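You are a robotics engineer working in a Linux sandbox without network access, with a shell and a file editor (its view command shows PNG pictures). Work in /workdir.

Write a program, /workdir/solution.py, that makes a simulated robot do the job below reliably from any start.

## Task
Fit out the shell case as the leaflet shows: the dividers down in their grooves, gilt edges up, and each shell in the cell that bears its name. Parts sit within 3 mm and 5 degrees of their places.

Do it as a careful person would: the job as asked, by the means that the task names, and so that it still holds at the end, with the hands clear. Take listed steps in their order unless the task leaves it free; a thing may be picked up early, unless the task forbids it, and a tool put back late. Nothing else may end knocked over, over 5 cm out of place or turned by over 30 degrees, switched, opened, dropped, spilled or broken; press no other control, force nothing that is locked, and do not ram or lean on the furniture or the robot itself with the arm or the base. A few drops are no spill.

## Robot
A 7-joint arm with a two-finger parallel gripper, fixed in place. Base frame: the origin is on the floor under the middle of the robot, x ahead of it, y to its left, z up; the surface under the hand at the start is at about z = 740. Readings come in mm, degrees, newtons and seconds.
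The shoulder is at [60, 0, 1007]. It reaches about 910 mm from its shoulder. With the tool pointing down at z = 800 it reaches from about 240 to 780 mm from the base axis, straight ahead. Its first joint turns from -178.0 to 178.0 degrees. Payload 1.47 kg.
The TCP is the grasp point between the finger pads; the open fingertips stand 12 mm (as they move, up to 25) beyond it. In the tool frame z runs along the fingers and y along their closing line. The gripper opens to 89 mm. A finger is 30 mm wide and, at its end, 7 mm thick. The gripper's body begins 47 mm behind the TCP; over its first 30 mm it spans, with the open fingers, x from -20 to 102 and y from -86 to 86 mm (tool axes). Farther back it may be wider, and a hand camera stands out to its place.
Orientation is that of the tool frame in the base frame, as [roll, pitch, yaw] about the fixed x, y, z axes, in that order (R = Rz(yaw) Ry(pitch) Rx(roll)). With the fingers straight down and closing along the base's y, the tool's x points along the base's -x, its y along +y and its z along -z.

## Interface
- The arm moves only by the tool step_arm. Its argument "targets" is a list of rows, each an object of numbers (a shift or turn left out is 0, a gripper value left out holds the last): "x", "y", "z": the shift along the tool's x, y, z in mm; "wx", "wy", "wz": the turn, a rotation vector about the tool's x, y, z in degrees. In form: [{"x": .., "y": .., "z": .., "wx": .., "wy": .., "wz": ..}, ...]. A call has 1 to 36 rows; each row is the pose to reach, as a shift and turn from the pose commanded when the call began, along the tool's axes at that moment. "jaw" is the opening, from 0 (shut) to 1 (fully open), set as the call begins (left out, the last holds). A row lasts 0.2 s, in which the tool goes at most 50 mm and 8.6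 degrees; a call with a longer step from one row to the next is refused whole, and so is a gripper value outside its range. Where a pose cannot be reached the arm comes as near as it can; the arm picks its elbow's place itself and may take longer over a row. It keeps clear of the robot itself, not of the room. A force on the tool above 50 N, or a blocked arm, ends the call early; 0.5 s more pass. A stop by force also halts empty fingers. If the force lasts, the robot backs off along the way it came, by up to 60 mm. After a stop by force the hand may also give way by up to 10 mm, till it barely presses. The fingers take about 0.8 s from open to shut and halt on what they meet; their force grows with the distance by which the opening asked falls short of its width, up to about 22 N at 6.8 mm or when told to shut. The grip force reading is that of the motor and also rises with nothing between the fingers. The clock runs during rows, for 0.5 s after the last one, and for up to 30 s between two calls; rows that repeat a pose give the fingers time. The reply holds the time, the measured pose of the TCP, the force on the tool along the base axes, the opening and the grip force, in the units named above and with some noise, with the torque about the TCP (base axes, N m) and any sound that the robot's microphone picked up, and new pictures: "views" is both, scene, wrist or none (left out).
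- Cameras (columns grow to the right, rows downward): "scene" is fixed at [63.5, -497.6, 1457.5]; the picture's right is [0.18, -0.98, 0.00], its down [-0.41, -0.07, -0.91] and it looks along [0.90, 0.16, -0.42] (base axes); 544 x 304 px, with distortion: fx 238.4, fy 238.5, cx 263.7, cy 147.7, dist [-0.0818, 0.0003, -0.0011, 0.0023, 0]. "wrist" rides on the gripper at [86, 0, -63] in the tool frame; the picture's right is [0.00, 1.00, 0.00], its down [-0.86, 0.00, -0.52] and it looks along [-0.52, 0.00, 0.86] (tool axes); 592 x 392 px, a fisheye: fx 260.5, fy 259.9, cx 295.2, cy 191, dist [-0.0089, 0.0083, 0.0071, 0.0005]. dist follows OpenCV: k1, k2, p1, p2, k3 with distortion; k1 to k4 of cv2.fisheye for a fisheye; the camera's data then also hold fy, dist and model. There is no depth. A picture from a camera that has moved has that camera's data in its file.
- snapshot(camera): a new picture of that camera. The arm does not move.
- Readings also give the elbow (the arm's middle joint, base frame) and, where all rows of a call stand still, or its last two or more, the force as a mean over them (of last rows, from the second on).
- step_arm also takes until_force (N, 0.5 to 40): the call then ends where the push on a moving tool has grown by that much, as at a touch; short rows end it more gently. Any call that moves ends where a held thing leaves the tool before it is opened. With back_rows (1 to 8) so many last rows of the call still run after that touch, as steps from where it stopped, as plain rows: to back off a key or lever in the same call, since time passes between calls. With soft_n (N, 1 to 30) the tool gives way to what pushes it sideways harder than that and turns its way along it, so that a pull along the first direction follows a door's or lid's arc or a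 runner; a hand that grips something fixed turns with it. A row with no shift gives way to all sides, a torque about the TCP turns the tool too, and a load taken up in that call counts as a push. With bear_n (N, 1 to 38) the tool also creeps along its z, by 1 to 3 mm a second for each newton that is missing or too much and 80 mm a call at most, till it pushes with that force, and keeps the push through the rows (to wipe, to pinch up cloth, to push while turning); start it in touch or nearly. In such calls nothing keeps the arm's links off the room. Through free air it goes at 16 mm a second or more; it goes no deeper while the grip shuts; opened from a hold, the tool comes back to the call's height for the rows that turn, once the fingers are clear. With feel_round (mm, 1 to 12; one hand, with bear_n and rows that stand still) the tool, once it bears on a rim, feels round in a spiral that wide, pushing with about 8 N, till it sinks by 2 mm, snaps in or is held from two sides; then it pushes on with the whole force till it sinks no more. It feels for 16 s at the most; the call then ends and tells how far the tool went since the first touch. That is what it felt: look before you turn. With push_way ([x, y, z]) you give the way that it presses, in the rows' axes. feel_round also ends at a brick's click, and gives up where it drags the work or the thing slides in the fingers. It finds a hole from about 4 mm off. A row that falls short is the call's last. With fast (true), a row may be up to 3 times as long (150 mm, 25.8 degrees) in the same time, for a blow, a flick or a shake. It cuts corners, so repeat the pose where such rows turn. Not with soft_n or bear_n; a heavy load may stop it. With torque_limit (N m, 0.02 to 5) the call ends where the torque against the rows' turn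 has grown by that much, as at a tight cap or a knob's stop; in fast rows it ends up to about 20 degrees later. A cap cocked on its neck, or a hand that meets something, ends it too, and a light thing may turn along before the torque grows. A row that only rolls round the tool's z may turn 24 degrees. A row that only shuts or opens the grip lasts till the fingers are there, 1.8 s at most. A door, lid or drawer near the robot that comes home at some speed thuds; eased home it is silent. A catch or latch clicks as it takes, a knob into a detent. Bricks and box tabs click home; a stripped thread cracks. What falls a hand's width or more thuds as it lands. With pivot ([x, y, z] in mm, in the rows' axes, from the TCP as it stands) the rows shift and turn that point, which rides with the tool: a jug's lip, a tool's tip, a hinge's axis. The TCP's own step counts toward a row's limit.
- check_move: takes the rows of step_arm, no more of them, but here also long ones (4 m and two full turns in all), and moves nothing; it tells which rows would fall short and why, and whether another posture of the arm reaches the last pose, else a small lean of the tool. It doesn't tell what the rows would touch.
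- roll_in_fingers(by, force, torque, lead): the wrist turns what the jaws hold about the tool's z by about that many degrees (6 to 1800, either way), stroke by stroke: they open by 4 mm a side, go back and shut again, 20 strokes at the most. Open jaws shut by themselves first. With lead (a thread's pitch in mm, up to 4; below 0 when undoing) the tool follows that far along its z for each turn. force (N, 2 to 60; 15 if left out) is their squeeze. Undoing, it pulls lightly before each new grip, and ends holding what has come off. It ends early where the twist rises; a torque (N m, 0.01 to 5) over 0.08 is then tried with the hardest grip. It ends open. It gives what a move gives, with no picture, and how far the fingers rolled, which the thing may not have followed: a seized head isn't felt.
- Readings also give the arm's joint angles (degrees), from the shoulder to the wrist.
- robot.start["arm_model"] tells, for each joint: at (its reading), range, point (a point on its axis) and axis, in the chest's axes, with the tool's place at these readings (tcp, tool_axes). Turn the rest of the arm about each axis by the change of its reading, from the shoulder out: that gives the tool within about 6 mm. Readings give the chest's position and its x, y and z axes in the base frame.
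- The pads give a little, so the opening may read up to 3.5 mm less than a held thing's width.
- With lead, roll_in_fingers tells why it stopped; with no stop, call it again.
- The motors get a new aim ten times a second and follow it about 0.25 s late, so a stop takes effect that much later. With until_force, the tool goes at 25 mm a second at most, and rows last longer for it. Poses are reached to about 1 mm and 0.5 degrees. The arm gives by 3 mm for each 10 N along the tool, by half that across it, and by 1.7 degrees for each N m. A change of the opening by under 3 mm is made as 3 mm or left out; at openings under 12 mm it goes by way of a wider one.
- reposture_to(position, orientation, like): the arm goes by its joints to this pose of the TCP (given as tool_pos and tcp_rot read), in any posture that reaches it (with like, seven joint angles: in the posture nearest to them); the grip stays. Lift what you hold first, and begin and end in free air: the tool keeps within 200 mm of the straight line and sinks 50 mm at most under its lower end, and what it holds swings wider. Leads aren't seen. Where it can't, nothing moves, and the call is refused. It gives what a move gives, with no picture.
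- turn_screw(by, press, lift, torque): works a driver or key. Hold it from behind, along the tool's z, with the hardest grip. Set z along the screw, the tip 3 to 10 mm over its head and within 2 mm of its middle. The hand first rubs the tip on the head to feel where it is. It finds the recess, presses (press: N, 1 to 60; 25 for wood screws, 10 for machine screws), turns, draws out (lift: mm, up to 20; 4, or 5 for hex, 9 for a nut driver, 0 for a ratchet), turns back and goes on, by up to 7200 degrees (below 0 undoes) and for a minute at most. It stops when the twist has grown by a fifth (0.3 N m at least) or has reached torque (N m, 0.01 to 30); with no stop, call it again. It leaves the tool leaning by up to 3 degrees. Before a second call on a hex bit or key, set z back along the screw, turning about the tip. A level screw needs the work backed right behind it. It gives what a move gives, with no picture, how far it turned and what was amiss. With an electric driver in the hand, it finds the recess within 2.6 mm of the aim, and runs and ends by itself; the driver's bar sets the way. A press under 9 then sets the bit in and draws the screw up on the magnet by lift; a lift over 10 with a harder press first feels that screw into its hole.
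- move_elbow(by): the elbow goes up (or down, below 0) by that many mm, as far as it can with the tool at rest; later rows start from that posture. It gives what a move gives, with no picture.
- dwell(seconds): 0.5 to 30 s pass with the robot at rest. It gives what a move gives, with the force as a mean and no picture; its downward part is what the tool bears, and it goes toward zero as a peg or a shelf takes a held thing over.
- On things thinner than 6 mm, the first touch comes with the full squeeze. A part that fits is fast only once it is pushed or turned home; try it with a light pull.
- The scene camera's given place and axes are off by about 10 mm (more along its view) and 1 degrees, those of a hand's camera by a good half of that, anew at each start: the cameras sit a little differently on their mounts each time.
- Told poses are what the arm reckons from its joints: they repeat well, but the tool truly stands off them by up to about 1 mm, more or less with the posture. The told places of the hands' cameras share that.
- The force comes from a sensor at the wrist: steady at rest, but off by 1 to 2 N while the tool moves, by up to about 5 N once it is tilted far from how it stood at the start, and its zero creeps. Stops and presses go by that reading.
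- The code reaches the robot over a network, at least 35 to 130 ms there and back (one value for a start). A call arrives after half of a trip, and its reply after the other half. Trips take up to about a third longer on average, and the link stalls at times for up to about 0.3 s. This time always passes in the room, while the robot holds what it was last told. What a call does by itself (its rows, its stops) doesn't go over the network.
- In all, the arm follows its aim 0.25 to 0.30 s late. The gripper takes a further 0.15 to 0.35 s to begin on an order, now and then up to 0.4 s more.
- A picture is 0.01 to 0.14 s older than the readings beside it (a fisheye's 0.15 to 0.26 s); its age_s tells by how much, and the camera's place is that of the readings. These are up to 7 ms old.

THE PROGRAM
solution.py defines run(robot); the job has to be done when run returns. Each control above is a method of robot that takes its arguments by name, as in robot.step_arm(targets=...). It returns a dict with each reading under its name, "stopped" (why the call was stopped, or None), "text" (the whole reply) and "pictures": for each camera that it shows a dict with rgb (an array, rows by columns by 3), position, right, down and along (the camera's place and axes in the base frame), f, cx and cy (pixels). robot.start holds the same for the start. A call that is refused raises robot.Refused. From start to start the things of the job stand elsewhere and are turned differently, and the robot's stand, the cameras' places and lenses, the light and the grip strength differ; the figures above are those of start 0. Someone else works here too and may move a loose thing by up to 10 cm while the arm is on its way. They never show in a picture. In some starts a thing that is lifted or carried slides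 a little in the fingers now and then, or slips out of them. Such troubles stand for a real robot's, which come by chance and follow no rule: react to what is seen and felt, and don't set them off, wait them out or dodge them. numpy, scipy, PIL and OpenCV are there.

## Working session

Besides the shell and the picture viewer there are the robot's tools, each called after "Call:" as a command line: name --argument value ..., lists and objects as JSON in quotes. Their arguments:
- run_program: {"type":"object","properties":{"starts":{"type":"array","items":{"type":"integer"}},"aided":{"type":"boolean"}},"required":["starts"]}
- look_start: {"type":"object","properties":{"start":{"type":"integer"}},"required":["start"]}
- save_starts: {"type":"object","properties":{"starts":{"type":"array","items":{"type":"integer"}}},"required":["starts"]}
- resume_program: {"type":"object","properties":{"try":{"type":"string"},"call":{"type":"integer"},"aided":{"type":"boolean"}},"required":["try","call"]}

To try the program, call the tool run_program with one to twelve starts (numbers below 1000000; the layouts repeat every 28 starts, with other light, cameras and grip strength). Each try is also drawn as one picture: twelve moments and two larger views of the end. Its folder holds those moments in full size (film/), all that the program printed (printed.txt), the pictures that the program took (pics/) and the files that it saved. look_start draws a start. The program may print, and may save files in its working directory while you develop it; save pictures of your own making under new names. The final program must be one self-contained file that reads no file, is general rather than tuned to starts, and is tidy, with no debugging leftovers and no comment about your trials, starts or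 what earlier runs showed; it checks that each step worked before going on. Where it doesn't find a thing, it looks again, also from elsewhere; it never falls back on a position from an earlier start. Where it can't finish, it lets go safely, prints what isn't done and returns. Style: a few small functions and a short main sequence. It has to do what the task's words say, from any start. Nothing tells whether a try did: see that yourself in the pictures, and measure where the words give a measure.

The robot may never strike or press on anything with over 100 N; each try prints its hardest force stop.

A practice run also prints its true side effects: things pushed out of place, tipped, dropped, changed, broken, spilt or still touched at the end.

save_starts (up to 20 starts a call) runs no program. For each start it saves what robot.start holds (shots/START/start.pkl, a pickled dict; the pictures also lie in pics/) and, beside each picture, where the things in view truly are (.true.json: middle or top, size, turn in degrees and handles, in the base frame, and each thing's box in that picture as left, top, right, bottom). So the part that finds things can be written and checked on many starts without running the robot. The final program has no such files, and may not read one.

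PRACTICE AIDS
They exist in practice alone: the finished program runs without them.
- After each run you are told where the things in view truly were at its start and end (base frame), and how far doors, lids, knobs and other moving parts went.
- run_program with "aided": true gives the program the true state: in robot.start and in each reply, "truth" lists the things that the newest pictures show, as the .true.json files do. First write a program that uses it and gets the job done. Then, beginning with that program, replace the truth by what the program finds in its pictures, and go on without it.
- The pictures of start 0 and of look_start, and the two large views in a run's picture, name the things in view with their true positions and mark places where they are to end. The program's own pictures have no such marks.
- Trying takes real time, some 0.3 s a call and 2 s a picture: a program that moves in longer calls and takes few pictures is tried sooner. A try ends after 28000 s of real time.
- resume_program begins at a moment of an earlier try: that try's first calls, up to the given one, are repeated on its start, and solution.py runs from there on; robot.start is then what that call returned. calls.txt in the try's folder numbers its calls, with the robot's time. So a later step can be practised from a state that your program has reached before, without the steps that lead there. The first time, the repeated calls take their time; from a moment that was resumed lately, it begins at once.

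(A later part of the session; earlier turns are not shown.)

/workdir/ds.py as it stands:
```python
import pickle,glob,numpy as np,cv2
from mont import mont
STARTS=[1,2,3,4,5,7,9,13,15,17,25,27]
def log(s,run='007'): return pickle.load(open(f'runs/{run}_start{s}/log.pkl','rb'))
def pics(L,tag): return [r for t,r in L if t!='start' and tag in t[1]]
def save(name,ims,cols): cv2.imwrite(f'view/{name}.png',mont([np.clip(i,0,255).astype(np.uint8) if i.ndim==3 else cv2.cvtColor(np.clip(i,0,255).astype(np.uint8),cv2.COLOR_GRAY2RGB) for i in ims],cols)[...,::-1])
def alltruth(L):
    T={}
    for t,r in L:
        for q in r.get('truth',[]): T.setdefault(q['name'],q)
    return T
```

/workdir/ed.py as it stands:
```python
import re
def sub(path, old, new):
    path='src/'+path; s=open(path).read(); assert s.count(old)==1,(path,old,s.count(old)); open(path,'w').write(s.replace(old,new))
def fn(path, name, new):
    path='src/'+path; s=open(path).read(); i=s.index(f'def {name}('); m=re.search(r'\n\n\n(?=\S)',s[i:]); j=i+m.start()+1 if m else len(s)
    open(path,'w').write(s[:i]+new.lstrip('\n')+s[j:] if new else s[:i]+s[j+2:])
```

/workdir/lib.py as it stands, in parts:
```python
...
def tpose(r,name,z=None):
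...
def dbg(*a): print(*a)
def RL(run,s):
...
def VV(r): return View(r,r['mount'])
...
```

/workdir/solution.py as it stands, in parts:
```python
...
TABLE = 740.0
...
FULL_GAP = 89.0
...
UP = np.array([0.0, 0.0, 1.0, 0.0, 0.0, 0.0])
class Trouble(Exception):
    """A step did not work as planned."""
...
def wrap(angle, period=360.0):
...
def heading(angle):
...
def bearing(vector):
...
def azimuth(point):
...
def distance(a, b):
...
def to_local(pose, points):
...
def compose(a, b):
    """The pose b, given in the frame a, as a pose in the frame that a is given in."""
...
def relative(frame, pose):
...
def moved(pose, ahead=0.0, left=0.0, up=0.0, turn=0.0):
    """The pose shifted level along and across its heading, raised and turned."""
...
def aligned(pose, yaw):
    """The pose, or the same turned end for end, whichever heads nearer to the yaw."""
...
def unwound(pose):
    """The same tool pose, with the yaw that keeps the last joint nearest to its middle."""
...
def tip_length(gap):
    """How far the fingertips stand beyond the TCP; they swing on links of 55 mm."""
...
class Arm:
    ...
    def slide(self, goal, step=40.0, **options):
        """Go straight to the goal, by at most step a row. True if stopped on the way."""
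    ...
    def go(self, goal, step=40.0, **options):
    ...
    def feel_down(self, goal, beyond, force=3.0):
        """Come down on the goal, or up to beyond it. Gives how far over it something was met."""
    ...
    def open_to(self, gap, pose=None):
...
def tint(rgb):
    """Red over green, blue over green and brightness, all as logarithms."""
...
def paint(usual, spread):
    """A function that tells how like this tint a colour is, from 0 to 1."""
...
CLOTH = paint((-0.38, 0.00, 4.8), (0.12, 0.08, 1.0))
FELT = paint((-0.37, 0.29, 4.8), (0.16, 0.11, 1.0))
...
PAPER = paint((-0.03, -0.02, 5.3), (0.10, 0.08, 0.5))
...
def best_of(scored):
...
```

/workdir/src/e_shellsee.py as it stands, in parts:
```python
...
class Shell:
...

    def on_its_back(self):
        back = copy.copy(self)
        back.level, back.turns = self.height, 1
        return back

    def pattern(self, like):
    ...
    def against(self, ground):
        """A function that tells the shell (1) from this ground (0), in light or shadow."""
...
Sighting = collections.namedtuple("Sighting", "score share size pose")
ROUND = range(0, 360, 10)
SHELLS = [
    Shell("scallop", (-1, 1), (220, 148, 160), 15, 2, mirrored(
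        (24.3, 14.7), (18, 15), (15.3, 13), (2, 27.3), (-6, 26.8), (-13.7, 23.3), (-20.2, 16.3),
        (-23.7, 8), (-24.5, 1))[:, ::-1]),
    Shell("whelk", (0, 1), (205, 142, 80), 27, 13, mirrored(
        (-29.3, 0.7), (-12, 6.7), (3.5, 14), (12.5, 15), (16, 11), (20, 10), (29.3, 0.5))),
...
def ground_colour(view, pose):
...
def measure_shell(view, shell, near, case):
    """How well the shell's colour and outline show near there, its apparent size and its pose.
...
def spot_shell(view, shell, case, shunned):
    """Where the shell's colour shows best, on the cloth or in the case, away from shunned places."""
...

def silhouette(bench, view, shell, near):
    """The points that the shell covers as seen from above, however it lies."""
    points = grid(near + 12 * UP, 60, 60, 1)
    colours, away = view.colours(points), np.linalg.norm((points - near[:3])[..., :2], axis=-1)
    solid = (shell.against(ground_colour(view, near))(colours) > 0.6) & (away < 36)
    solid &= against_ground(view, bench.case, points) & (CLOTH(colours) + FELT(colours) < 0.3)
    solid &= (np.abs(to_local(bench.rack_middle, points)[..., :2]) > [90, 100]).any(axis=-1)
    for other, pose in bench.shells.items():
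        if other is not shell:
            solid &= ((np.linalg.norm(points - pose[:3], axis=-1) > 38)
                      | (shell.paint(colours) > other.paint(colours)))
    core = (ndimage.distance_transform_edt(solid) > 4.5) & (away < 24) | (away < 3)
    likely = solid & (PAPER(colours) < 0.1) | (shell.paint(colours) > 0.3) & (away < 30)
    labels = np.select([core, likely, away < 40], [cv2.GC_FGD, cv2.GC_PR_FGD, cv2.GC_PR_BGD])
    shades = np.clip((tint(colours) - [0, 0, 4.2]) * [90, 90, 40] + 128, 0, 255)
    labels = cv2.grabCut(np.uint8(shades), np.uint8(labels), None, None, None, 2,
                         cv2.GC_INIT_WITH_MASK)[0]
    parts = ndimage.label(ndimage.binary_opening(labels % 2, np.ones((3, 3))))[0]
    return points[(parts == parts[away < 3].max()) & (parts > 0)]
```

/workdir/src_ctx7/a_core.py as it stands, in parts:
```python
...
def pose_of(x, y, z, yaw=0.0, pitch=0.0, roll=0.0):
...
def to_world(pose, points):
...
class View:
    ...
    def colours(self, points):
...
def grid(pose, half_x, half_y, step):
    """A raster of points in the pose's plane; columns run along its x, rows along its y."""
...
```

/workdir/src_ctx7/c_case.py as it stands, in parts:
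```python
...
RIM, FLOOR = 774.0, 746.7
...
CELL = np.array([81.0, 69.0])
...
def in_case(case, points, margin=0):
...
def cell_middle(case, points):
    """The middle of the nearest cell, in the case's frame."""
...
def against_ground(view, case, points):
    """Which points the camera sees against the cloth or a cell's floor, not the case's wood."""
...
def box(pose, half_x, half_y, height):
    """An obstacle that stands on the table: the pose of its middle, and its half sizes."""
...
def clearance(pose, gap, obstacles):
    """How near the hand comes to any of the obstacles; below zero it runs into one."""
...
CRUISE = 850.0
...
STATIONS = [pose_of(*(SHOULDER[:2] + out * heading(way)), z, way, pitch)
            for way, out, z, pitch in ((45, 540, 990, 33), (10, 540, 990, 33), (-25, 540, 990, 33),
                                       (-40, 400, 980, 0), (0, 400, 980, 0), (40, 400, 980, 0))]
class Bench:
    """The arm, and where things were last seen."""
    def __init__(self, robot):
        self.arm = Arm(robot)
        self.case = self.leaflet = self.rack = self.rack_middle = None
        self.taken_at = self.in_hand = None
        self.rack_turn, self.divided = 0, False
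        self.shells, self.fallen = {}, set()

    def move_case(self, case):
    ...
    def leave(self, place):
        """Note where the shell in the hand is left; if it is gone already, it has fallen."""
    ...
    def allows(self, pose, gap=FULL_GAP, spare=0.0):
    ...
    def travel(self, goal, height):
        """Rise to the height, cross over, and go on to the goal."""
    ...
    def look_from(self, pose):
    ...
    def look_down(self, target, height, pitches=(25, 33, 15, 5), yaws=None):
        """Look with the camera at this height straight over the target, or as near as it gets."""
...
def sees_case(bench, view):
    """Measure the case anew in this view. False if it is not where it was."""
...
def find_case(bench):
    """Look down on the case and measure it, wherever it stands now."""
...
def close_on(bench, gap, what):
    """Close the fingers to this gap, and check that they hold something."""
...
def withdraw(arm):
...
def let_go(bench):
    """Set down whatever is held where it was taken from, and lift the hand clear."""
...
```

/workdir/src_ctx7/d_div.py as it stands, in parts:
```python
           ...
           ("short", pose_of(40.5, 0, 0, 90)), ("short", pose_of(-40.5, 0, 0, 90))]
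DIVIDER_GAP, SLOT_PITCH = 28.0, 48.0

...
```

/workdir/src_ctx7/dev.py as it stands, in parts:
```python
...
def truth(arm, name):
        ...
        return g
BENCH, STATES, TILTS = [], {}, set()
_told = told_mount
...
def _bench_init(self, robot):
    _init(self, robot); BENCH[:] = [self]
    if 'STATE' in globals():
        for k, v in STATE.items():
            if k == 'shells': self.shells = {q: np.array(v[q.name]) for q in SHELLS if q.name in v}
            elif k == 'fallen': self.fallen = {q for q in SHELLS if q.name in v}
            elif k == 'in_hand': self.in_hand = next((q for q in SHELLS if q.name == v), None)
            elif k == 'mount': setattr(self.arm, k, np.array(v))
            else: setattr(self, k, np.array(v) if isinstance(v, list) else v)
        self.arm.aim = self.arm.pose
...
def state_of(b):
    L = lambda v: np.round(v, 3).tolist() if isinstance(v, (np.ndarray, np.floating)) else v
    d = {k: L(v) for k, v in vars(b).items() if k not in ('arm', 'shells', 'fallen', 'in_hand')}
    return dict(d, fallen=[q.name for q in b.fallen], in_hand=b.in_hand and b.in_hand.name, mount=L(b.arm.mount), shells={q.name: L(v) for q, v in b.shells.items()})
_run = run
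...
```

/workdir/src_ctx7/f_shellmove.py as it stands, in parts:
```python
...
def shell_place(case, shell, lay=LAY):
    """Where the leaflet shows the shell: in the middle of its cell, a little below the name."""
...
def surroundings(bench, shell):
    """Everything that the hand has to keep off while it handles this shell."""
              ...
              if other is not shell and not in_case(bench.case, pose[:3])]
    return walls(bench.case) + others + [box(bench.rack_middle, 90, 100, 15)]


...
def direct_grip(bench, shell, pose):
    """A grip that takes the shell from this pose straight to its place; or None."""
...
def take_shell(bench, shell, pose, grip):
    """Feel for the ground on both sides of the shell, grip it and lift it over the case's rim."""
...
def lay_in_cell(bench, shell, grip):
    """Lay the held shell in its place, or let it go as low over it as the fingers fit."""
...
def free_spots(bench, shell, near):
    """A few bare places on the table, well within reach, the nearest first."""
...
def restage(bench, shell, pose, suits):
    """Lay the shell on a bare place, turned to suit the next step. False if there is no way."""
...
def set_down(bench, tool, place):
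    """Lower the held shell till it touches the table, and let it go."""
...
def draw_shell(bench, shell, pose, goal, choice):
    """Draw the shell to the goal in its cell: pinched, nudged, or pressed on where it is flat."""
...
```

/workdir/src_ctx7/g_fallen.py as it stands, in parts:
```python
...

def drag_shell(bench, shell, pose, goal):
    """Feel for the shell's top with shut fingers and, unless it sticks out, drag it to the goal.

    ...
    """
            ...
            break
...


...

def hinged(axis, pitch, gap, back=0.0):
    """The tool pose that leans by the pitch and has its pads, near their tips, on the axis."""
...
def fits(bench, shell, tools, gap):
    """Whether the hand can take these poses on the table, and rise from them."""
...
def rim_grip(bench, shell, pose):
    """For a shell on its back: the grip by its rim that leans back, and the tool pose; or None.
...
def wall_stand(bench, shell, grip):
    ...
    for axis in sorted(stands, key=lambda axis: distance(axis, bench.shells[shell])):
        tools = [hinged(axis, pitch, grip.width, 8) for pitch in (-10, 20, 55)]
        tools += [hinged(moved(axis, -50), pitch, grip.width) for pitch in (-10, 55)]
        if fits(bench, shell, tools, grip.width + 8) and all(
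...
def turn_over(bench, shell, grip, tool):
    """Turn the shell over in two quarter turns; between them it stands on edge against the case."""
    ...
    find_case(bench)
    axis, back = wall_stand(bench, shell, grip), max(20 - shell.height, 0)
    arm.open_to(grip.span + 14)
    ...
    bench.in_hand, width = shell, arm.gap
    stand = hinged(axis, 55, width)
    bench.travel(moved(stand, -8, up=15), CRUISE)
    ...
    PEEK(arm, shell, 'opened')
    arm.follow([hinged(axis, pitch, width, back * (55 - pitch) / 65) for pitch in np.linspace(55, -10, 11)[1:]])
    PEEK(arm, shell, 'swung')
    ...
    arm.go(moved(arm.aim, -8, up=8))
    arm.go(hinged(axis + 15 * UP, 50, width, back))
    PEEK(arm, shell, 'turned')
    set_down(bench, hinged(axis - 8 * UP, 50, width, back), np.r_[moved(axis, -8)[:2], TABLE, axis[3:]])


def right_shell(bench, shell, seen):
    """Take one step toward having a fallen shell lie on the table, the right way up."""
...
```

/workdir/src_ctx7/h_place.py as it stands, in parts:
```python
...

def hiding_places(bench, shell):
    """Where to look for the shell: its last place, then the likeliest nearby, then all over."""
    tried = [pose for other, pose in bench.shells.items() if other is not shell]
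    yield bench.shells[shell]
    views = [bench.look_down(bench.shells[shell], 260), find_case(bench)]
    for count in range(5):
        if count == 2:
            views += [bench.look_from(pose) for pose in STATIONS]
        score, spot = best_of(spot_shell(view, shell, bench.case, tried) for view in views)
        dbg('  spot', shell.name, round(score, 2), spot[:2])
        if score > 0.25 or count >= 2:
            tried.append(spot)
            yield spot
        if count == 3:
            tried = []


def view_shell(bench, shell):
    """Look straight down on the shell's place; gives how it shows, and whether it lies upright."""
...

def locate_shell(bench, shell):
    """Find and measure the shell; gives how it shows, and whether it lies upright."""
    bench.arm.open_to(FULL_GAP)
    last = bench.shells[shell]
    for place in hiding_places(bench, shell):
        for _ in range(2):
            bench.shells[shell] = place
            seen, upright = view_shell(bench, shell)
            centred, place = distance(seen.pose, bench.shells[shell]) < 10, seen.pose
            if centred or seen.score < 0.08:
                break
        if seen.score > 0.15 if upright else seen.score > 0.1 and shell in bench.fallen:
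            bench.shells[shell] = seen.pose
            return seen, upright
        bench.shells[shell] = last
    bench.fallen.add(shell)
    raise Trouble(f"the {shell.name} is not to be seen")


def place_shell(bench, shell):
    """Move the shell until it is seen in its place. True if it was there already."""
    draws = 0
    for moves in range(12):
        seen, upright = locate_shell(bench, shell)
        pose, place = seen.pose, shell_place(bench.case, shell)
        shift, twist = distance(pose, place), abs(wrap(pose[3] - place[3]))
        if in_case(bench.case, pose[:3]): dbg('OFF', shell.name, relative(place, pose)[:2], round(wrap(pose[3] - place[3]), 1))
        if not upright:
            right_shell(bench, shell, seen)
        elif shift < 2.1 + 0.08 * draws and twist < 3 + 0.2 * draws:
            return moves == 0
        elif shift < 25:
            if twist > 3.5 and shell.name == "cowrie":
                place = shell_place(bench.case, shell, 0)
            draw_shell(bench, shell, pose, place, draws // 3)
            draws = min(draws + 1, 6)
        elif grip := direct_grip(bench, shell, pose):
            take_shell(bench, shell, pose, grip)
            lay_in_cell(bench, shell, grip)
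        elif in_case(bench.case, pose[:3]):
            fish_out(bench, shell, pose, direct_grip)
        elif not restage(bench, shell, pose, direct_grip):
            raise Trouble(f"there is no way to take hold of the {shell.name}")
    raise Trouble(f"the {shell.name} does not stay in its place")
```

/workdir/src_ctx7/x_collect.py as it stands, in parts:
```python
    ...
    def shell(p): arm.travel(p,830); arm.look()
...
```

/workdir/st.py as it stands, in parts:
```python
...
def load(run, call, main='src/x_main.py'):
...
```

View /workdir/view/olive.png

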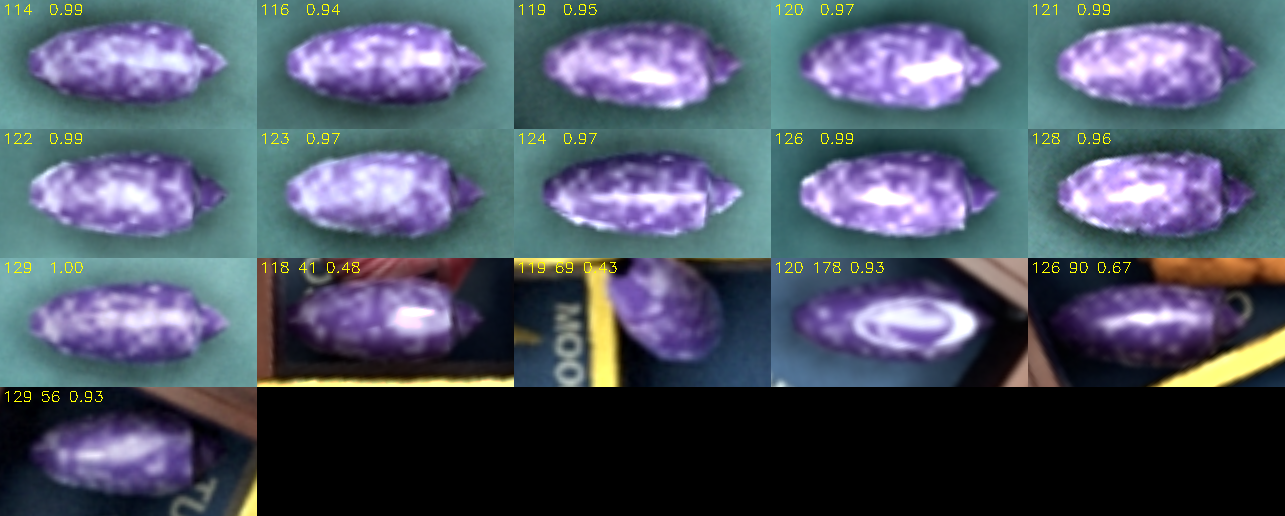

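```bash
cd /workdir && cat > t2.py <<'P'
from lib import *
import glob,re
S={s.name:s for s in SHELLS}; sh=S['olive']
def speckles(view, shell, pose):
    back = grid(np.zeros(6), 20, 8, 0.4)
    back[..., 2] = shell.level + np.sqrt(np.maximum(shell.level**2 - back[..., 1] ** 2,0))*(1-(back[...,0]/32)**2)
    shade = np.log(view.colours(to_world(pose, back))[..., 1] + 12)
    detail = cv2.GaussianBlur(shade, (0, 0), A) - cv2.GaussianBlur(shade, (0, 0), B)
    detail -= detail.mean(axis=1,keepdims=True)
    return np.tanh(detail/np.abs(detail).mean())
def like(a,b): return cv2.matchTemplate(a,b[3:-3,5:-5],cv2.TM_CCOEFF_NORMED).max()
import os
if not os.path.exists('olives.pkl'):
  D=[]
  for d in sorted(glob.glob('runs/027_*'))+sorted(glob.glob('runs/032_*'))+sorted(glob.glob('runs/02[568]_*')):
    if not os.path.exists(d+'/states.pkl') or not os.path.exists(d+'/log.pkl'): continue
    run,s=d[5:8],int(d.split('start')[1]); L=RL(run,s); ST=pickle.load(open(d+'/states.pkl','rb'))
    for l in open(d+'/dbg.txt'):
        if re.match(r'(\d+)  see olive',l) or re.match(r'(\d+) DROP olive',l):
            k=int(l.split()[0]); r=L[k][1]; v=VV(r)
            tr=[q for q in r.get('truth') or [] if 'olive' in q['name']]
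            near=tpose(r,'olive',FLOOR) if 'DROP' in l else pose_of(*[float(x) for x in re.findall(r'\[([^\]]*)\]',l)[-1].split()][:3])
            seen=measure_shell(v,sh,near*[1,1,1,0,0,0],np.array(ST[k]['case']))
            D.append((run,s,k,tr[0]['tilt'] if tr else -1,r,tuple(seen)))
  pickle.dump(D,open('olives.pkl','wb'))
D=pickle.load(open('olives.pkl','rb'))
for A,B in ((1.2,4),(1,2.5),(1.5,6)):
    first={}; out=[]
    for run,s,k,t,r,seen in D:
        if seen[1]<0.6: continue
        p=speckles(VV(r),sh,seen[3])
        if s not in first: first[s]=p; continue
        out.append((t,round(float(like(p,first[s])),2),s,seen[3][2]>741))
    print(A,B,'up',sorted(o[1] for o in out if o[0]<=0),'rolled',[o[:2] for o in out if o[0]>0])
P
python t2.py
```

```text
1.2 4 up [0.7, 0.71, 0.73, 0.73, 0.74, 0.74, 0.74, 0.76, 0.77, 0.78, 0.78, 0.79, 0.8, 0.81, 0.82, 0.82, 0.82, 0.82, 0.82, 0.84, 0.85, 0.86, 0.86, 0.88, 0.92, 0.96, 0.97, 0.97] rolled [(178, 0.09), (90, 0.15), (56, 0.31)]
1 2.5 up [0.72, 0.72, 0.73, 0.73, 0.74, 0.74, 0.75, 0.77, 0.78, 0.79, 0.79, 0.79, 0.8, 0.81, 0.81, 0.81, 0.82, 0.82, 0.82, 0.84, 0.84, 0.85, 0.86, 0.87, 0.91, 0.95, 0.96, 0.96] rolled [(178, 0.05), (90, 0.1), (56, 0.26)]
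1.5 6 up [0.67, 0.67, 0.71, 0.71, 0.72, 0.72, 0.73, 0.73, 0.74, 0.74, 0.75, 0.77, 0.78, 0.8, 0.81, 0.81, 0.82, 0.82, 0.83, 0.84, 0.85, 0.85, 0.87, 0.87, 0.93, 0.96, 0.97, 0.97] rolled [(178, 0.13), (90, 0.18), (56, 0.33)]
```

```bash
cd /workdir && python - <<'P'
from ed import *
sub('e_shellsee.py','''    def on_its_back(self):
        back = copy.copy(self)
        back.level, back.turns = self.height, 1
        return back
''','''    def upset(self):
        """The shell as it may show after a fall: its rim on top, in the colours of either side."""
        other = copy.copy(self)
        belly = paint(tint(np.float32(BELLIES.get(self.name, self.colour))), (0.1, 0.08, 0.5))
        other.paint = lambda rgb: np.maximum(self.paint(rgb), belly(rgb))
        other.level, other.turns = self.height, 1
        return other
''')
sub('e_shellsee.py','''ROUND = range(0, 360, 10)
''','''BELLIES = {"cockle": (205, 203, 175), "cowrie": (135, 119, 106)}
ROUND = range(0, 360, 10)
''')
fn('e_shellsee.py','silhouette','''def speckles(view, shell, pose):
    """The fine pattern on the back of a shell that is round like a barrel."""
    back = grid(np.zeros(6), 20, 8, 0.4)
    bulge = np.sqrt(np.maximum(shell.level ** 2 - back[..., 1] ** 2, 0))
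    back[..., 2] = shell.level + bulge * (1 - (back[..., 0] / 32) ** 2)
    shade = np.log(view.colours(to_world(pose, back))[..., 1] + 12)
    detail = cv2.GaussianBlur(shade, (0, 0), 1) - cv2.GaussianBlur(shade, (0, 0), 2.5)
    detail -= detail.mean(axis=1, keepdims=True)
    return np.tanh(detail / np.abs(detail).mean())


def silhouette(bench, view, shell, near):
    """The points that the shell covers as seen from above, however it lies; none if it is absent."""
    points = grid(near + 12 * UP, 70, 70, 1)
    colours, telling = view.colours(points), against_ground(view, bench.case, points)
    like = shell.paint(colours)
    solid = shell.against(ground_colour(view, near))(colours) > 0.6
    solid &= telling & (CLOTH(colours) + FELT(colours) < 0.3)
    solid &= (np.abs(to_local(bench.rack_middle, points)[..., :2]) > RACK).any(axis=-1)
    for other, pose in bench.shells.items():
        if other.name != shell.name:
            foreign = (distance(points.T, pose).T < 38) & (other.paint(colours) > like)
            solid, like = solid & ~foreign, like * ~foreign
    heart = ndimage.gaussian_filter(like * telling, 4) * (distance(points.T, near).T < 22)
    if heart.max() < 0.3:
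        return np.zeros((0, 3))
    away = ndimage.distance_transform_edt(heart < heart.max())
    core = (ndimage.distance_transform_edt(solid) > 4.5) & (away < 24) | (away < 3)
    likely = (solid & (PAPER(colours) < 0.1) | (like > 0.3)) & (away < 36)
    labels = np.select([core, likely, away < 48], [cv2.GC_FGD, cv2.GC_PR_FGD, cv2.GC_PR_BGD])
    shades = np.clip((tint(colours) - [0, 0, 4.2]) * [90, 90, 40] + 128, 0, 255)
    labels = cv2.grabCut(np.uint8(shades), np.uint8(labels), None, None, None, 2,
                         cv2.GC_INIT_WITH_MASK)[0]
    parts = ndimage.label(ndimage.binary_opening(labels % 2, np.ones((3, 3))))[0]
    return points[parts == parts[away == 0].max()]
''')
sub('d_div.py','DIVIDER_GAP, SLOT_PITCH = 28.0, 48.0','DIVIDER_GAP, SLOT_PITCH, RACK = 28.0, 48.0, (90, 100)')
sub('f_shellmove.py','box(bench.rack_middle, 90, 100, 15)','box(bench.rack_middle, *RACK, 15)')
sub('c_case.py','''        self.rack_turn, self.divided = 0, False
        self.shells, self.fallen = {}, set()
''','''        self.rack_turn, self.roll_axis, self.divided = 0, 0, False
        self.shells, self.fallen, self.backs = {}, set(), {}
''')

src=open('src/g_fallen.py').read()
i=src.index('def drag_shell'); j=src.index('def hinged')
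src=src[:i]+'''def cover_grips(bench, shell, cover):
    """Ways to grip what covers these points with the fingers upright: cost, gap, width, tool pose.

    The deeper the fingers get and the more room they have, the less it costs.
    """
    middle, obstacles = cover.mean(axis=0), surroundings(bench, shell)
    floor = FLOOR if in_case(bench.case, middle) else TABLE
    for turn, ahead in itertools.product(range(-90, 90, 10), (0, -7, 7)):
        frame = moved(pose_of(*middle[:2], 0, aligned(bench.case, azimuth(middle))[3] + turn), ahead)
        spots = to_local(frame, cover)
        spots = spots[np.abs(spots[:, 0]) < 15.5]
        right, left = (spots[side > side.max() - 1.5] for side in (-spots[:, 1], spots[:, 1]))
        width = left[:, 1].max() - right[:, 1].min()
        askew = max(left[:, 0].min() - right[:, 0].max(), right[:, 0].min() - left[:, 0].max(), 0)
        fair = 30 * askew / max(width, 1) + 0.1 * width + 0.3 * abs(ahead)
        for level, high in ((floor + 1, 0), (TABLE + 16.5, 3), (RIM - 6.5, 6), (RIM + 1.2, 10)):
            for room, aside, tight in ((12, 0, 0), (7, 0, 1), (7, 2, 2), (7, -2, 2), (3, 0, 3),
                                       (3, 2, 5), (3, -2, 5), (0, 0, 6), (-3, 0, 9)):
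                tool = moved(frame, 0, left[:, 1].max() - width / 2 + aside, level + tip_length(width))
                if width + room < FULL_GAP and clearance(tool, width + room, obstacles) > 0.5:
                    tool = reachable_turn(bench, tool, width + room)
                    if tool is not None:
                        yield fair + high + tight, width + room, width, tool
                    break


def reachable_turn(bench, tool, gap):
    """The tool pose, or its twin with the fingers swapped, if the arm can come down on it."""
    twins = sorted(map(unwound, (tool, compose(tool, pose_of(0, 0, 0, 180)))),
                   key=lambda twin: abs(twin[3] - azimuth(twin)))
    return next((twin for twin in twins
                 if bench.allows(twin, gap) and bench.allows(twin + 50 * UP, gap)), None)


def lift_out(bench, shell, gap, width, tool):
    """Grip the shell from this tool pose, and lay it on a bare place of the table."""
    arm = bench.arm
    goals = (reachable_turn(bench, pose_of(*spot[:2], TABLE + tip_length(width), tool[3]), gap)
             for spot in free_spots(bench, shell, tool))
    goal = next((goal for goal in goals if goal is not None), None)
    if goal is None:
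        raise Trouble(f"there is no bare place for the {shell.name}")
    over = np.r_[tool[:2], RIM + 30 + tip_length(gap), tool[3:]]
    arm.open_to(gap)
    bench.travel(over, CRUISE)
    if arm.slide(tool, 1.5, until_force=4):
        arm.slide(arm.aim + 0.7 * UP)
    bench.taken_at = arm.aim
    arm.open_to(max(width - 30, 0))
    dbg('  snatch', shell.name, 'tips', round(tool[2] - tip_length(width) - FLOOR), 'short', round(arm.pose[2] - tool[2], 1), 'gap', round(gap), 'w', round(width), 'got', arm.gap, arm.holding, arm.force)
    if not arm.holding:
        arm.open_to(arm.gap + 4)
        withdraw(arm)
        return
    bench.in_hand, hanging = shell, arm.pose[2] - TABLE
    arm.go(arm.aim + 45 * UP, 5)
    bench.travel(np.r_[goal[:2], TABLE + hanging + 10, goal[3:]], 0)
    set_down(bench, goal, pose_of(*goal[:2], TABLE))


def rake(bench, shell, cover):
    """Push the shell toward the middle of its cell, with the back of a finger that starts at a wall."""
    arm, spots = bench.arm, to_local(bench.case, cover)[:, :2]
    middle = cell_middle(bench.case, cover.mean(axis=0))
    off = (spots.min(axis=0) + spots.max(axis=0)) / 2 - middle
    for axis in np.argsort(-np.abs(off)):
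        if abs(off[axis]) < 1.5:
            continue
        out, half = np.eye(2)[axis] * np.sign(off[axis]), CELL / 2 - 3
        spot = np.where(out, out * (half - 1.2), np.clip(off, 17 - half, half - 17)) + middle
        finger = compose(bench.case, pose_of(*spot, FLOOR - RIM + shell.height - 10, bearing(out) - 90, 0, 11))
        start = reachable_turn(bench, compose(finger, pose_of(0, FULL_GAP / 2, tip_length(FULL_GAP))), FULL_GAP)
        if start is None:
            continue
        bench.travel(start + 32 * UP, CRUISE)
        arm.slide(start, 1.5, until_force=2.5)
        height = arm.pose[2] - start[2]
        room = half[axis] - abs(off[axis]) - np.ptp(spots[:, axis]) / 2
        way = min(abs(off[axis]), 20) + (0.5 if height > 1 else max(room - 8, 0))
        dbg('  rake', shell.name, axis, off, 'room', round(room, 1), 'h', round(height, 1), 'way', round(way, 1))
        arm.slide(arm.aim + 0.8 * UP - pose_of(*way * heading(finger[3] + 90), 0), 2, until_force=3)
        withdraw(arm)
        off[axis] = 0


def fish_out(bench, shell, cover, tries):
    """Take one step toward getting the shell away from the case: grip it, or rake it free."""
    ways = sorted(cover_grips(bench, shell, cover),
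                  key=lambda way: way[0] + 0.3 * (tries % 4) * (way[3][2] - FLOOR))
    if in_case(bench.case, cover.mean(axis=0)) and (tries % 2 or not ways):
        rake(bench, shell, cover)
    elif ways:
        lift_out(bench, shell, *ways[tries // 4 % len(ways)][1:])
    else:
        raise Trouble(f"there is no way to take hold of the {shell.name}")


'''+src[j:]
i=src.index('def right_shell')
src=src[:i]+'''def roll_over(bench, shell, cover):
    """Roll a shell that lies on its side by a sixth of a turn, always the same way. False if stuck."""
    arm, middle = bench.arm, cover.mean(axis=0)
    axis = aligned(pose_of(*middle, bearing(np.linalg.svd(cover - middle, False)[2][0])), bench.roll_axis)
    spots = to_local(axis, cover)
    flanks = spots[np.abs(spots[:, 0]) < 15, 1]
    width, bench.roll_axis = np.ptp(flanks), axis[3]
    axis = moved(np.r_[axis[:2], TABLE + width / 2, axis[3:]], left=flanks.min() + width / 2)
    for turn in sorted((0, 180), key=lambda turn: abs(wrap(axis[3] + turn - azimuth(axis)))):
        start, end = (unwound(compose(axis + pose_of(0, 0, 0, 0, 0, roll), pose_of(0, 0, 0, turn)))
                      for roll in (-22, 35))
        beyond = (width / 2 - (width / 2 + 10) * np.sin(np.radians(22))) / np.cos(np.radians(22))
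        start, end = (compose(pose, (tip_length(width) - beyond) * UP) for pose in (start, end))
        if fits(bench, shell, [start + 2 * UP, end + 6 * UP], width + 6):
            arm.open_to(width + 6)
            bench.travel(compose(start, 35 * UP), CRUISE)
            arm.go(compose(start, 3 * UP), 8)
            ground = arm.feel_down(compose(start, 3 * UP) - 3 * UP, 3, 2)
            arm.go(start + ground * UP + 0.3 * UP)
            close_on(bench, 0, f"the {shell.name}")
            bench.in_hand = shell
            dbg('  roll', shell.name, 'w', round(width, 1), 'got', arm.gap, 'ground', round(ground, 1))
            arm.go(arm.aim + 8 * UP, 4)
            arm.go(end + 9 * UP)
            arm.feel_down(end, 3, 2)
            bench.leave(pose_of(*axis[:2], TABLE))
            arm.open_to(arm.gap + 6, arm.aim + 2.5 * UP)
            arm.go(compose(arm.aim, 25 * UP), 8)
            withdraw(arm)
            return True
    return False


def right_shell(bench, shell, lie, pose, cover):
    """Take one step toward having a fallen shell on the table lie the right way up."""
    if lie == "back" and rim_grip(bench, shell, pose):
        turn_over(bench, shell, *rim_grip(bench, shell, pose))
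    elif lie == "back":
        return restage(bench, shell, pose, rim_grip)
    elif not roll_over(bench, shell, cover):
        return restage(bench, shell, pose, lambda *_: True)
    return True
'''
src=src.replace('''    stand = hinged(axis, 55, width)''','''    stand = hinged(axis, 55, width)''')
src=src.replace("np.linspace(55, -10, 11)[1:]","np.linspace(55, -15, 11)[1:]").replace("(55 - pitch) / 65","(55 - pitch) / 70").replace("for pitch in (-10, 20, 55)]","for pitch in (-15, 20, 55)]").replace("for pitch in (-10, 55)]","for pitch in (-15, 55)]")
src=src.replace("max(20 - shell.height, 0)","max(24 - shell.height, 0)").replace("15 * UP, 50, width","15 * UP, 55, width").replace("8 * UP, 50, width","8 * UP, 55, width")
open('src/g_fallen.py','w').write(src)

fn('h_place.py','hiding_places','''def hiding_places(bench, shell):
    """Where to look for the shell: its last place, then the likeliest nearby, then all over."""
    tried = [pose for other, pose in bench.shells.items() if other is not shell]
    form = shell.upset() if shell in bench.fallen else shell
    yield bench.shells[shell]
    views = [bench.look_down(bench.shells[shell], 260), find_case(bench)]
    for count in range(5):
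        if count == 2:
            views += [bench.look_from(pose) for pose in STATIONS]
        score, spot = best_of(spot_shell(view, form, bench.case, tried) for view in views)
        dbg('  spot', shell.name, round(score, 2), spot[:2])
        if score > 0.12 or count >= 2:
            tried.append(spot)
            yield spot
        if count == 3:
            tried = []
''')
fn('h_place.py','view_shell','''def lies_upright(bench, view, shell, seen):
    least = 0.6 if shell not in bench.fallen else 0.85 if shell.rolls else 0.72
    if seen.score < 0.15 or seen.share < least or not 0.92 < seen.size < 1.055:
        return False
    if shell.name != "olive":
        return True
    back = speckles(view, shell, seen.pose)
    first = bench.backs.setdefault(shell, back)
    return cv2.matchTemplate(back, first[3:-3, 5:-5], cv2.TM_CCOEFF_NORMED).max() > 0.5


def view_shell(bench, shell):
    """Look straight down on the shell's place; gives how it lies, its pose, and what it covers."""
    view = bench.look_down(bench.shells[shell], 170)
    if in_case(bench.case, bench.shells[shell][:3]) and not sees_case(bench, view):
        find_case(bench)
        view = bench.look_down(bench.shells[shell], 170)
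    near = bench.shells[shell]
    near = pose_of(*near[:2], FLOOR if in_case(bench.case, near[:3]) else TABLE)
    seen = measure_shell(view, shell, near, bench.case)
    dbg(' see', shell.name, np.round(seen[:3], 2).tolist(), seen.pose[:4])
    if lies_upright(bench, view, shell, seen):
        return "upright", seen.pose, to_world(seen.pose, shell.outline)
    if shell not in bench.fallen and not in_case(bench.case, near[:3]):
        return None, seen.pose if seen.score > 0.08 else near, None
    if not shell.rolls:
        seen = measure_shell(view, shell.upset(), near, bench.case)
        dbg(' back', shell.name, np.round(seen[:3], 2).tolist(), seen.pose[:4])
        if seen.score > 0.15 and seen.share > 0.7 and 0.95 < seen.size < 1.06:
            return "back", seen.pose, to_world(seen.pose, shell.outline)
    cover = silhouette(bench, view, shell.upset(), near)
    dbg(' cover', shell.name, len(cover), len(cover) and cover.mean(axis=0))
    if not 250 < len(cover) < 3200:
        return None, near, None
    return "askew", np.r_[cover.mean(axis=0)[:2], seen.pose[2:]], cover
''')
fn('h_place.py','locate_shell','''def locate_shell(bench, shell):
    """Find and measure the shell; gives how it lies, its pose, and the points that it covers."""
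    bench.arm.open_to(FULL_GAP)
    last = bench.shells[shell]
    for place in hiding_places(bench, shell):
        for _ in range(3):
            bench.shells[shell] = place
            lie, place, cover = view_shell(bench, shell)
            if distance(place, bench.shells[shell]) < 10:
                break
        bench.shells[shell] = place if lie else last
        if lie:
            bench.fallen |= {shell} if lie != "upright" else set()
            return lie, place, cover
    bench.fallen.add(shell)
    raise Trouble(f"the {shell.name} is not to be seen")
''')
fn('h_place.py','place_shell','''def place_shell(bench, shell):
    """Move the shell until it is seen in its place. True if it was there already."""
    draws = tries = 0
    for moves in range(30):
        lie, pose, cover = locate_shell(bench, shell)
        place, upright = shell_place(bench.case, shell), lie == "upright"
        shift, twist = distance(pose, place), abs(wrap(pose[3] - place[3]))
        t = truth(bench.arm, shell.name); dbg('LIE', shell.name, lie, t and (t['tilt'], t['centre']))
        if upright and in_case(bench.case, pose[:3]): dbg('OFF', shell.name, relative(place, pose)[:2], round(wrap(pose[3] - place[3]), 1))
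        if upright and shift < 2.1 + 0.08 * draws and twist < 3 + 0.2 * draws:
            return moves == 0
        if upright and shift < 25 and (shell.wide or twist < 40):
            if twist > 3.5 and shell.name == "cowrie":
                place = shell_place(bench.case, shell, 0)
            draw_shell(bench, shell, pose, place, draws // 3)
            draws = min(draws + 1, 6)
        elif upright and (grip := direct_grip(bench, shell, pose)):
            take_shell(bench, shell, pose, grip)
            lay_in_cell(bench, shell, grip)
        elif in_case(bench.case, pose[:3]) or not (
                restage(bench, shell, pose, direct_grip) if upright
                else right_shell(bench, shell, lie, pose, cover)):
            fish_out(bench, shell, cover, tries)
            tries += 1
    raise Trouble(f"the {shell.name} does not stay in its place")
''')
sub('dev.py',"            elif k == 'fallen':","            elif k == 'backs': self.backs = {q: np.float32(v[q.name]) for q in SHELLS if q.name in v}\n            elif k == 'fallen':")
sub('dev.py',"'fallen', 'in_hand')}","'fallen', 'in_hand', 'backs')}")
sub('dev.py',"    return dict(d, fallen=","    return dict(d, backs={q.name: BACKS.setdefault(id(v), np.round(v, 2).tolist()) for q, v in b.backs.items()}, fallen=")
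sub('dev.py',"BENCH, STATES, TILTS = [], {}, set()","BENCH, STATES, TILTS, BACKS = [], {}, set(), {}")
P
cat > src/x_rec.py <<'P'

def run(robot):
    global PEEKING
    bench = Bench(robot); arm = bench.arm
    PEEKING = True
    find_case(bench)
    todo = [s for s in SHELLS if s in bench.fallen]
    for s in todo:
        t = truth(arm, s.name)
        if t: bench.shells[s] = pose_of(t['centre'][0] + 8, t['centre'][1] - 25, TABLE); s.top = t['centre'][2]
    todo.sort(key=lambda s: -getattr(s, 'top', 0))
    for shell in todo:
        tries = 0
        try:
            for step in range(7):
                lie, pose, cover = locate_shell(bench, shell)
                t = truth(arm, shell.name); dbg('LIE', shell.name, lie, t and (t['tilt'], t['centre']), 'off', to_local(bench.case, pose[:3])[:2] - cell_middle(bench.case, pose[:3]))
                if not in_case(bench.case, pose[:3]): dbg('OUT', shell.name, step); break
                try: fish_out(bench, shell, cover, tries)
                except Trouble as e: dbg('TROUBLE', e); let_go(bench)
                tries += 1
        except Trouble as e:
            dbg('TROUBLE', e); let_go(bench)
P
cat > res.py <<'P'
# res.py main run_dir call : like resume.sh, adding the olive's first sighting where the state lacks it
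import sys,pickle,re,subprocess
from lib import *
main,d,call=sys.argv[1],sys.argv[2],int(sys.argv[3])
st=dict(pickle.load(open(f'runs/{d}/states.pkl','rb'))[call])
if not st.get('backs'):
    run,s=d[:3],int(d.split('start')[1]); L=RL(run,s); sh=SHELLS[-1]
    for l in open(f'runs/{d}/dbg.txt'):
        if re.match(r'(\d+)  see olive',l):
            k=int(l.split()[0]); v=VV(L[k][1]); near=pose_of(*[float(x) for x in re.findall(r'\[([^\]]*)\]',l)[-1].split()][:3])
            st['backs']={'olive':np.round(speckles(v,sh,measure_shell(v,sh,near,np.array(st['case'])).pose).astype(float),2).tolist()}; break
for a in sys.argv[4:]: exec(a)
subprocess.run(['./build.sh',main]); open('solution.py','a').write(f'STATE = {st}\n')
P
for s in 119 120 123 126 129; do tail -1 runs/032_start$s/calls.txt | cut -c1-30; done; python res.py src/x_rec.py 032_start119 359; python -c "import ast;ast.parse(open('solution.py').read())"
```

```text
359 579.4 s step_arm
380 613.6 s step_arm
429 650.5 s step_arm
377 621.4 s step_arm
447 704.6 s step_arm
```

```bash
cd /workdir && python - <<'P'
from ed import *
sub('g_fallen.py','''        finger = compose(bench.case, pose_of(*spot, FLOOR - RIM + shell.height - 10, bearing(out) - 90, 0, 11))
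''','''        finger = compose(bench.case, pose_of(*spot, -depth, bearing(out) - 90, 0, lean))
''')
sub('g_fallen.py','''    for axis in np.argsort(-np.abs(off)):''','''    depth = RIM - FLOOR - min(shell.height - 10, 10)
    lean = np.degrees(np.arcsin((depth + 3) / FULL_GAP))
    for axis in np.argsort(-np.abs(off)):''')
P
python res.py src/x_rec.py 032_start119 359
```

```text
(no output)
```

Call:
resume_program --try "032_start119" --call 359 --aided true

```text
start 119: the program ran to its end; ended at 1569 s after 602 calls; force stops 1, the hardest at 50 N; side effects: none; picture: runs/033_start119/film.png
truly, at the start (base frame, mm): shell case middle [605.0, 0.0, 757.0], turned -90.0 degrees; long divider middle [553.0, 331.0, 760.0], turned 8.0 degrees; long divider middle [560.0, 283.0, 760.0], turned 8.0 degrees; short divider middle [567.0, 236.0, 760.0], turned 8.0 degrees; short divider middle [574.0, 188.0, 760.0], turned 8.0 degrees; small scallop shell middle [830.0, -319.0, 747.0], turned -6.0 degrees; small whelk shell middle [630.0, -299.0, 753.0], turned 5.0 degrees; small cockle shell middle [795.0, -186.0, 750.0], turned 119.0 degrees; small cowrie shell middle [399.0, -282.0, 750.0], turned -137.0 degrees; small red starfish middle [679.0, -204.0, 747.0], turned 78.0 degrees; small moon snail shell middle [759.0, -388.0, 750.0], turned -11.0 degrees; small turret shell middle [425.0, -83.0, 749.0], turned -41.0 degrees; small urchin shell middle [562.0, -360.0, 751.0], turned -156.0 degrees; small olive shell middle [772.0, -87.0, 750.0], turned -34.0 degrees
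truly, at the end (base frame, mm): shell case middle [580.0, -140.0, 757.0], turned -90.0 degrees; long divider middle [615.0, -140.0, 760.0], turned 90.0 degrees; long divider middle [545.0, -140.0, 760.0], turned 90.0 degrees; short divider middle [580.0, -180.0, 760.0], turned 0.0 degrees; short divider middle [580.0, -99.0, 760.0], turned 0.0 degrees; small scallop shell middle [507.0, -58.0, 753.0], turned -34.0 degrees; small whelk shell middle [571.0, 168.0, 756.0], turned 23.0 degrees; small cockle shell middle [553.0, -338.0, 749.0], turned 73.0 degrees; small cowrie shell middle [399.0, -282.0, 750.0], turned -137.0 degrees; small red starfish middle [392.0, -125.0, 747.0], turned 177.0 degrees; small turret shell middle [581.0, -197.0, 752.0], turned 0.0 degrees; small urchin shell middle [520.0, -129.0, 757.0], turned -177.0 degrees; small olive shell middle [654.0, -194.0, 755.0], turned -166.0 degrees; shell case leaflet middle [955.0, -54.0, 873.0], turned -91.0 degrees
```

```bash
cd /workdir && grep -v -E "TILT| see | back " runs/033_start119/dbg.txt | cut -c1-150
```

```text
6  cover olive 719 [653.5 -51.  758.7]
10  cover olive 597 [654.7 -53.2 758.7]
10 LIE olive askew (69, [655.0, -54.0, 769.0]) off [-26.8 -19.4]
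22   snatch olive tips 1 short 2.0 gap 40 w 28 got 25.2 True [-5.6  1.4  1.4]
32  cover olive 1590 [ 626.5 -198.3  752. ]
32 LIE olive askew (93, [630.0, -199.0, 771.0]) off [118.2  21.3]
32 OUT olive 1
45  cover starfish 1260 [ 596.2 -145.   758.7]
49  cover starfish 1228 [ 596.2 -146.2  758.7]
49 LIE starfish askew (39, [594.0, -148.0, 768.0]) off [ 2.5 14.4]
60   snatch starfish tips 1 short 2.6 gap 54 w 42 got 19.6 True [5.  0.7 0.8]
73  cover starfish 1295 [ 396. -124.  752.]
73 LIE starfish askew (157, [392.0, -125.0, 747.0]) off [ -16.5 -117.2]
73 OUT starfish 1
86  cover scallop 1692 [494.9 -83.4 758.7]
92  cover scallop 1867 [495.  -86.  758.7]
92 LIE scallop askew (46, [495.0, -81.0, 768.0]) off [23.6 -2.9]
104   snatch scallop tips 1 short 20.3 gap 56 w 44 got 30.8 True [-2.  -2.9  5.3]
105 LOST 743.3 fish_out>lift_out [494.8 -88.4 804.8  -1.4  -0.1  -0.3] gap 20.4
105 TROUBLE the arm stopped on its way: stopped in row 4: the held thing left the tool; the commanded pose is now the measured one
113  cover scallop 2110 [494.8 -59.4 758.7]
119  cover scallop 2223 [495.7 -59.9 758.7]
119 LIE scallop askew (167, [493.0, -61.0, 753.0]) off [ 3.5 -3.3]
123   rake scallop 0 [ 5.1 -3.1] room 5.4 h 5.2 way 5.6
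129   rake scallop 1 [ 0.  -3.1] room 0.8 h 10.0 way 3.6
136  cover scallop 2143 [495.8 -53.8 758.7]
136 LIE scallop askew (167, [494.0, -55.0, 753.0]) off [-2.7 -3.2]
147   snatch scallop tips 21 short -0.3 gap 57 w 54 got 24.1 False [-0.1  0.8  0. ]
158   rake scallop 1 [-0.9 -2.8] room 2.6 h 9.8 way 3.3
175   snatch scallop tips 28 short -0.4 gap 61 w 49 got 19.3 False [ 0.3  1.  -0.2]
186   rake scallop 1 [-1.1 -2.6] room 2.8 h 9.4 way 3.1
204   snatch scallop tips 21 short -0.3 gap 56 w 53 got 22.7 False [ 0.   0.4 -0.5]
227   snatch urchin tips 28 short -0.1 gap 54 w 42 got 11.5 False [-0.3  0.9 -0.4]
238   rake urchin 0 [-13.1   9.3] room 3.6 h 10.5 way 13.6
244   rake urchin 1 [0.  9.3] room 1.4 h 10.8 way 9.8
261   snatch urchin tips 28 short 0.5 gap 54 w 42 got 11.2 False [-0.1  0.8 -0.7]
274   rake urchin 0 [-12.8   9.4] room 3.8 h 7.8 way 13.3
280   rake urchin 1 [0.  9.4] room 1.3 h 10.7 way 9.9
297   snatch urchin tips 28 short -0.3 gap 54 w 42 got 11.5 False [ 0.   1.2 -0.5]
308   rake urchin 0 [-11.6   9.7] room 5.0 h 7.8 way 12.1
314   rake urchin 1 [0.  9.7] room 0.9 h 10.8 way 10.2
331   snatch urchin tips 28 short 0.2 gap 54 w 42 got 11.5 False [ 0.   1.4 -0.4]
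338  cover whelk 1128 [573.9 172.8 752. ]
344  cover whelk 1072 [573.6 171.4 752. ]
344 LIE whelk askew (90, [571.0, 168.0, 756.0]) off [-229.8   -1.1]
344 OUT whelk 0
367   snatch cockle tips 28 short 0.3 gap 56 w 44 got 13.7 False [ 0.4  1.3 -0.6]
379   rake cockle 0 [-8.8  5.2] room 6.6 h 0.5 way 8.8
385   rake cockle 1 [0.  5.2] room 2.6 h 7.5 way 5.7
392  cover cockle 1764 [ 487.4 -222.2  758.7]
409   snatch cockle tips 1 short 0.4 gap 45 w 45 got 44.0 True [-0.2  1.1 -0.8]
411 TROUBLE the arm stopped on its way: stopped in row 4: the force on the tool passed its limit at 50 N (the readings are from after the stop); the c
433   rake cockle 0 [ 7.8 -6.8] room 7.4 h 5.2 way 8.3
439   rake cockle 1 [ 0.  -6.8] room 1.3 h 3.9 way 7.3
457   snatch cockle tips 1 short 0.3 gap 44 w 44 got 41.7 True [-0.1  1.1 -1.2]
468 OUT cockle 5
473  cover turret 716 [ 557.5 -199.   758.7]
479  cover turret 661 [ 554.7 -198.4  758.7]
479 LIE turret askew (90, [564.0, -198.0, 752.0]) off [-21.7  -9.2]
490   snatch turret tips 21 short -1.1 gap 61 w 49 got 19.9 False [-4.8  1.7 -0.4]
503  cover turret 663 [ 572.4 -198.5  758.7]
503 LIE turret askew (90, [581.0, -198.0, 752.0]) off [-21.2  -8.9]
507   rake turret 0 [-22.7  -7.7] room 4.7 h 7.0 way 20.5
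513   rake turret 1 [ 0.  -7.7] room 0.3 h 5.3 way 8.2
520  cover turret 653 [ 572.5 -197.8  758.7]
520 LIE turret askew (90, [581.0, -197.0, 752.0]) off [-22.4  -8.4]
530   snatch turret tips 28 short 0.5 gap 31 w 19 got 0.0 False [ 0.4  1.9 -1.4]
537  cover turret 648 [ 572.7 -197.7  758.7]
537 LIE turret askew (90, [581.0, -197.0, 752.0]) off [-22.6  -8.4]
541   rake turret 0 [-23.9  -6.9] room 4.0 h 9.2 way 20.5
547   rake turret 1 [ 0.  -6.9] room 1.1 h 6.9 way 7.4
554  cover turret 655 [ 572.1 -197.8  758.7]
554 LIE turret askew (90, [581.0, -198.0, 752.0]) off [-22.3  -8.8]
564   snatch turret tips 28 short -0.6 gap 32 w 20 got 0.0 False [ 0.3  1.8 -1.5]
571  cover turret 649 [ 572.1 -197.9  758.7]
571 LIE turret askew (90, [581.0, -198.0, 752.0]) off [-22.4  -8.7]
575   rake turret 0 [-23.8  -7.4] room 4.2 h 8.4 way 20.5
581   rake turret 1 [ 0.  -7.4] room 0.6 h 6.4 way 7.9
590  cover turret 697 [ 574.9 -197.5  758.7]
590 LIE turret askew (90, [581.0, -197.0, 752.0]) off [-22.7  -6.2]
600   snatch turret tips 28 short -0.8 gap 32 w 20 got 0.0 False [ 0.1  2.  -1.4]
```

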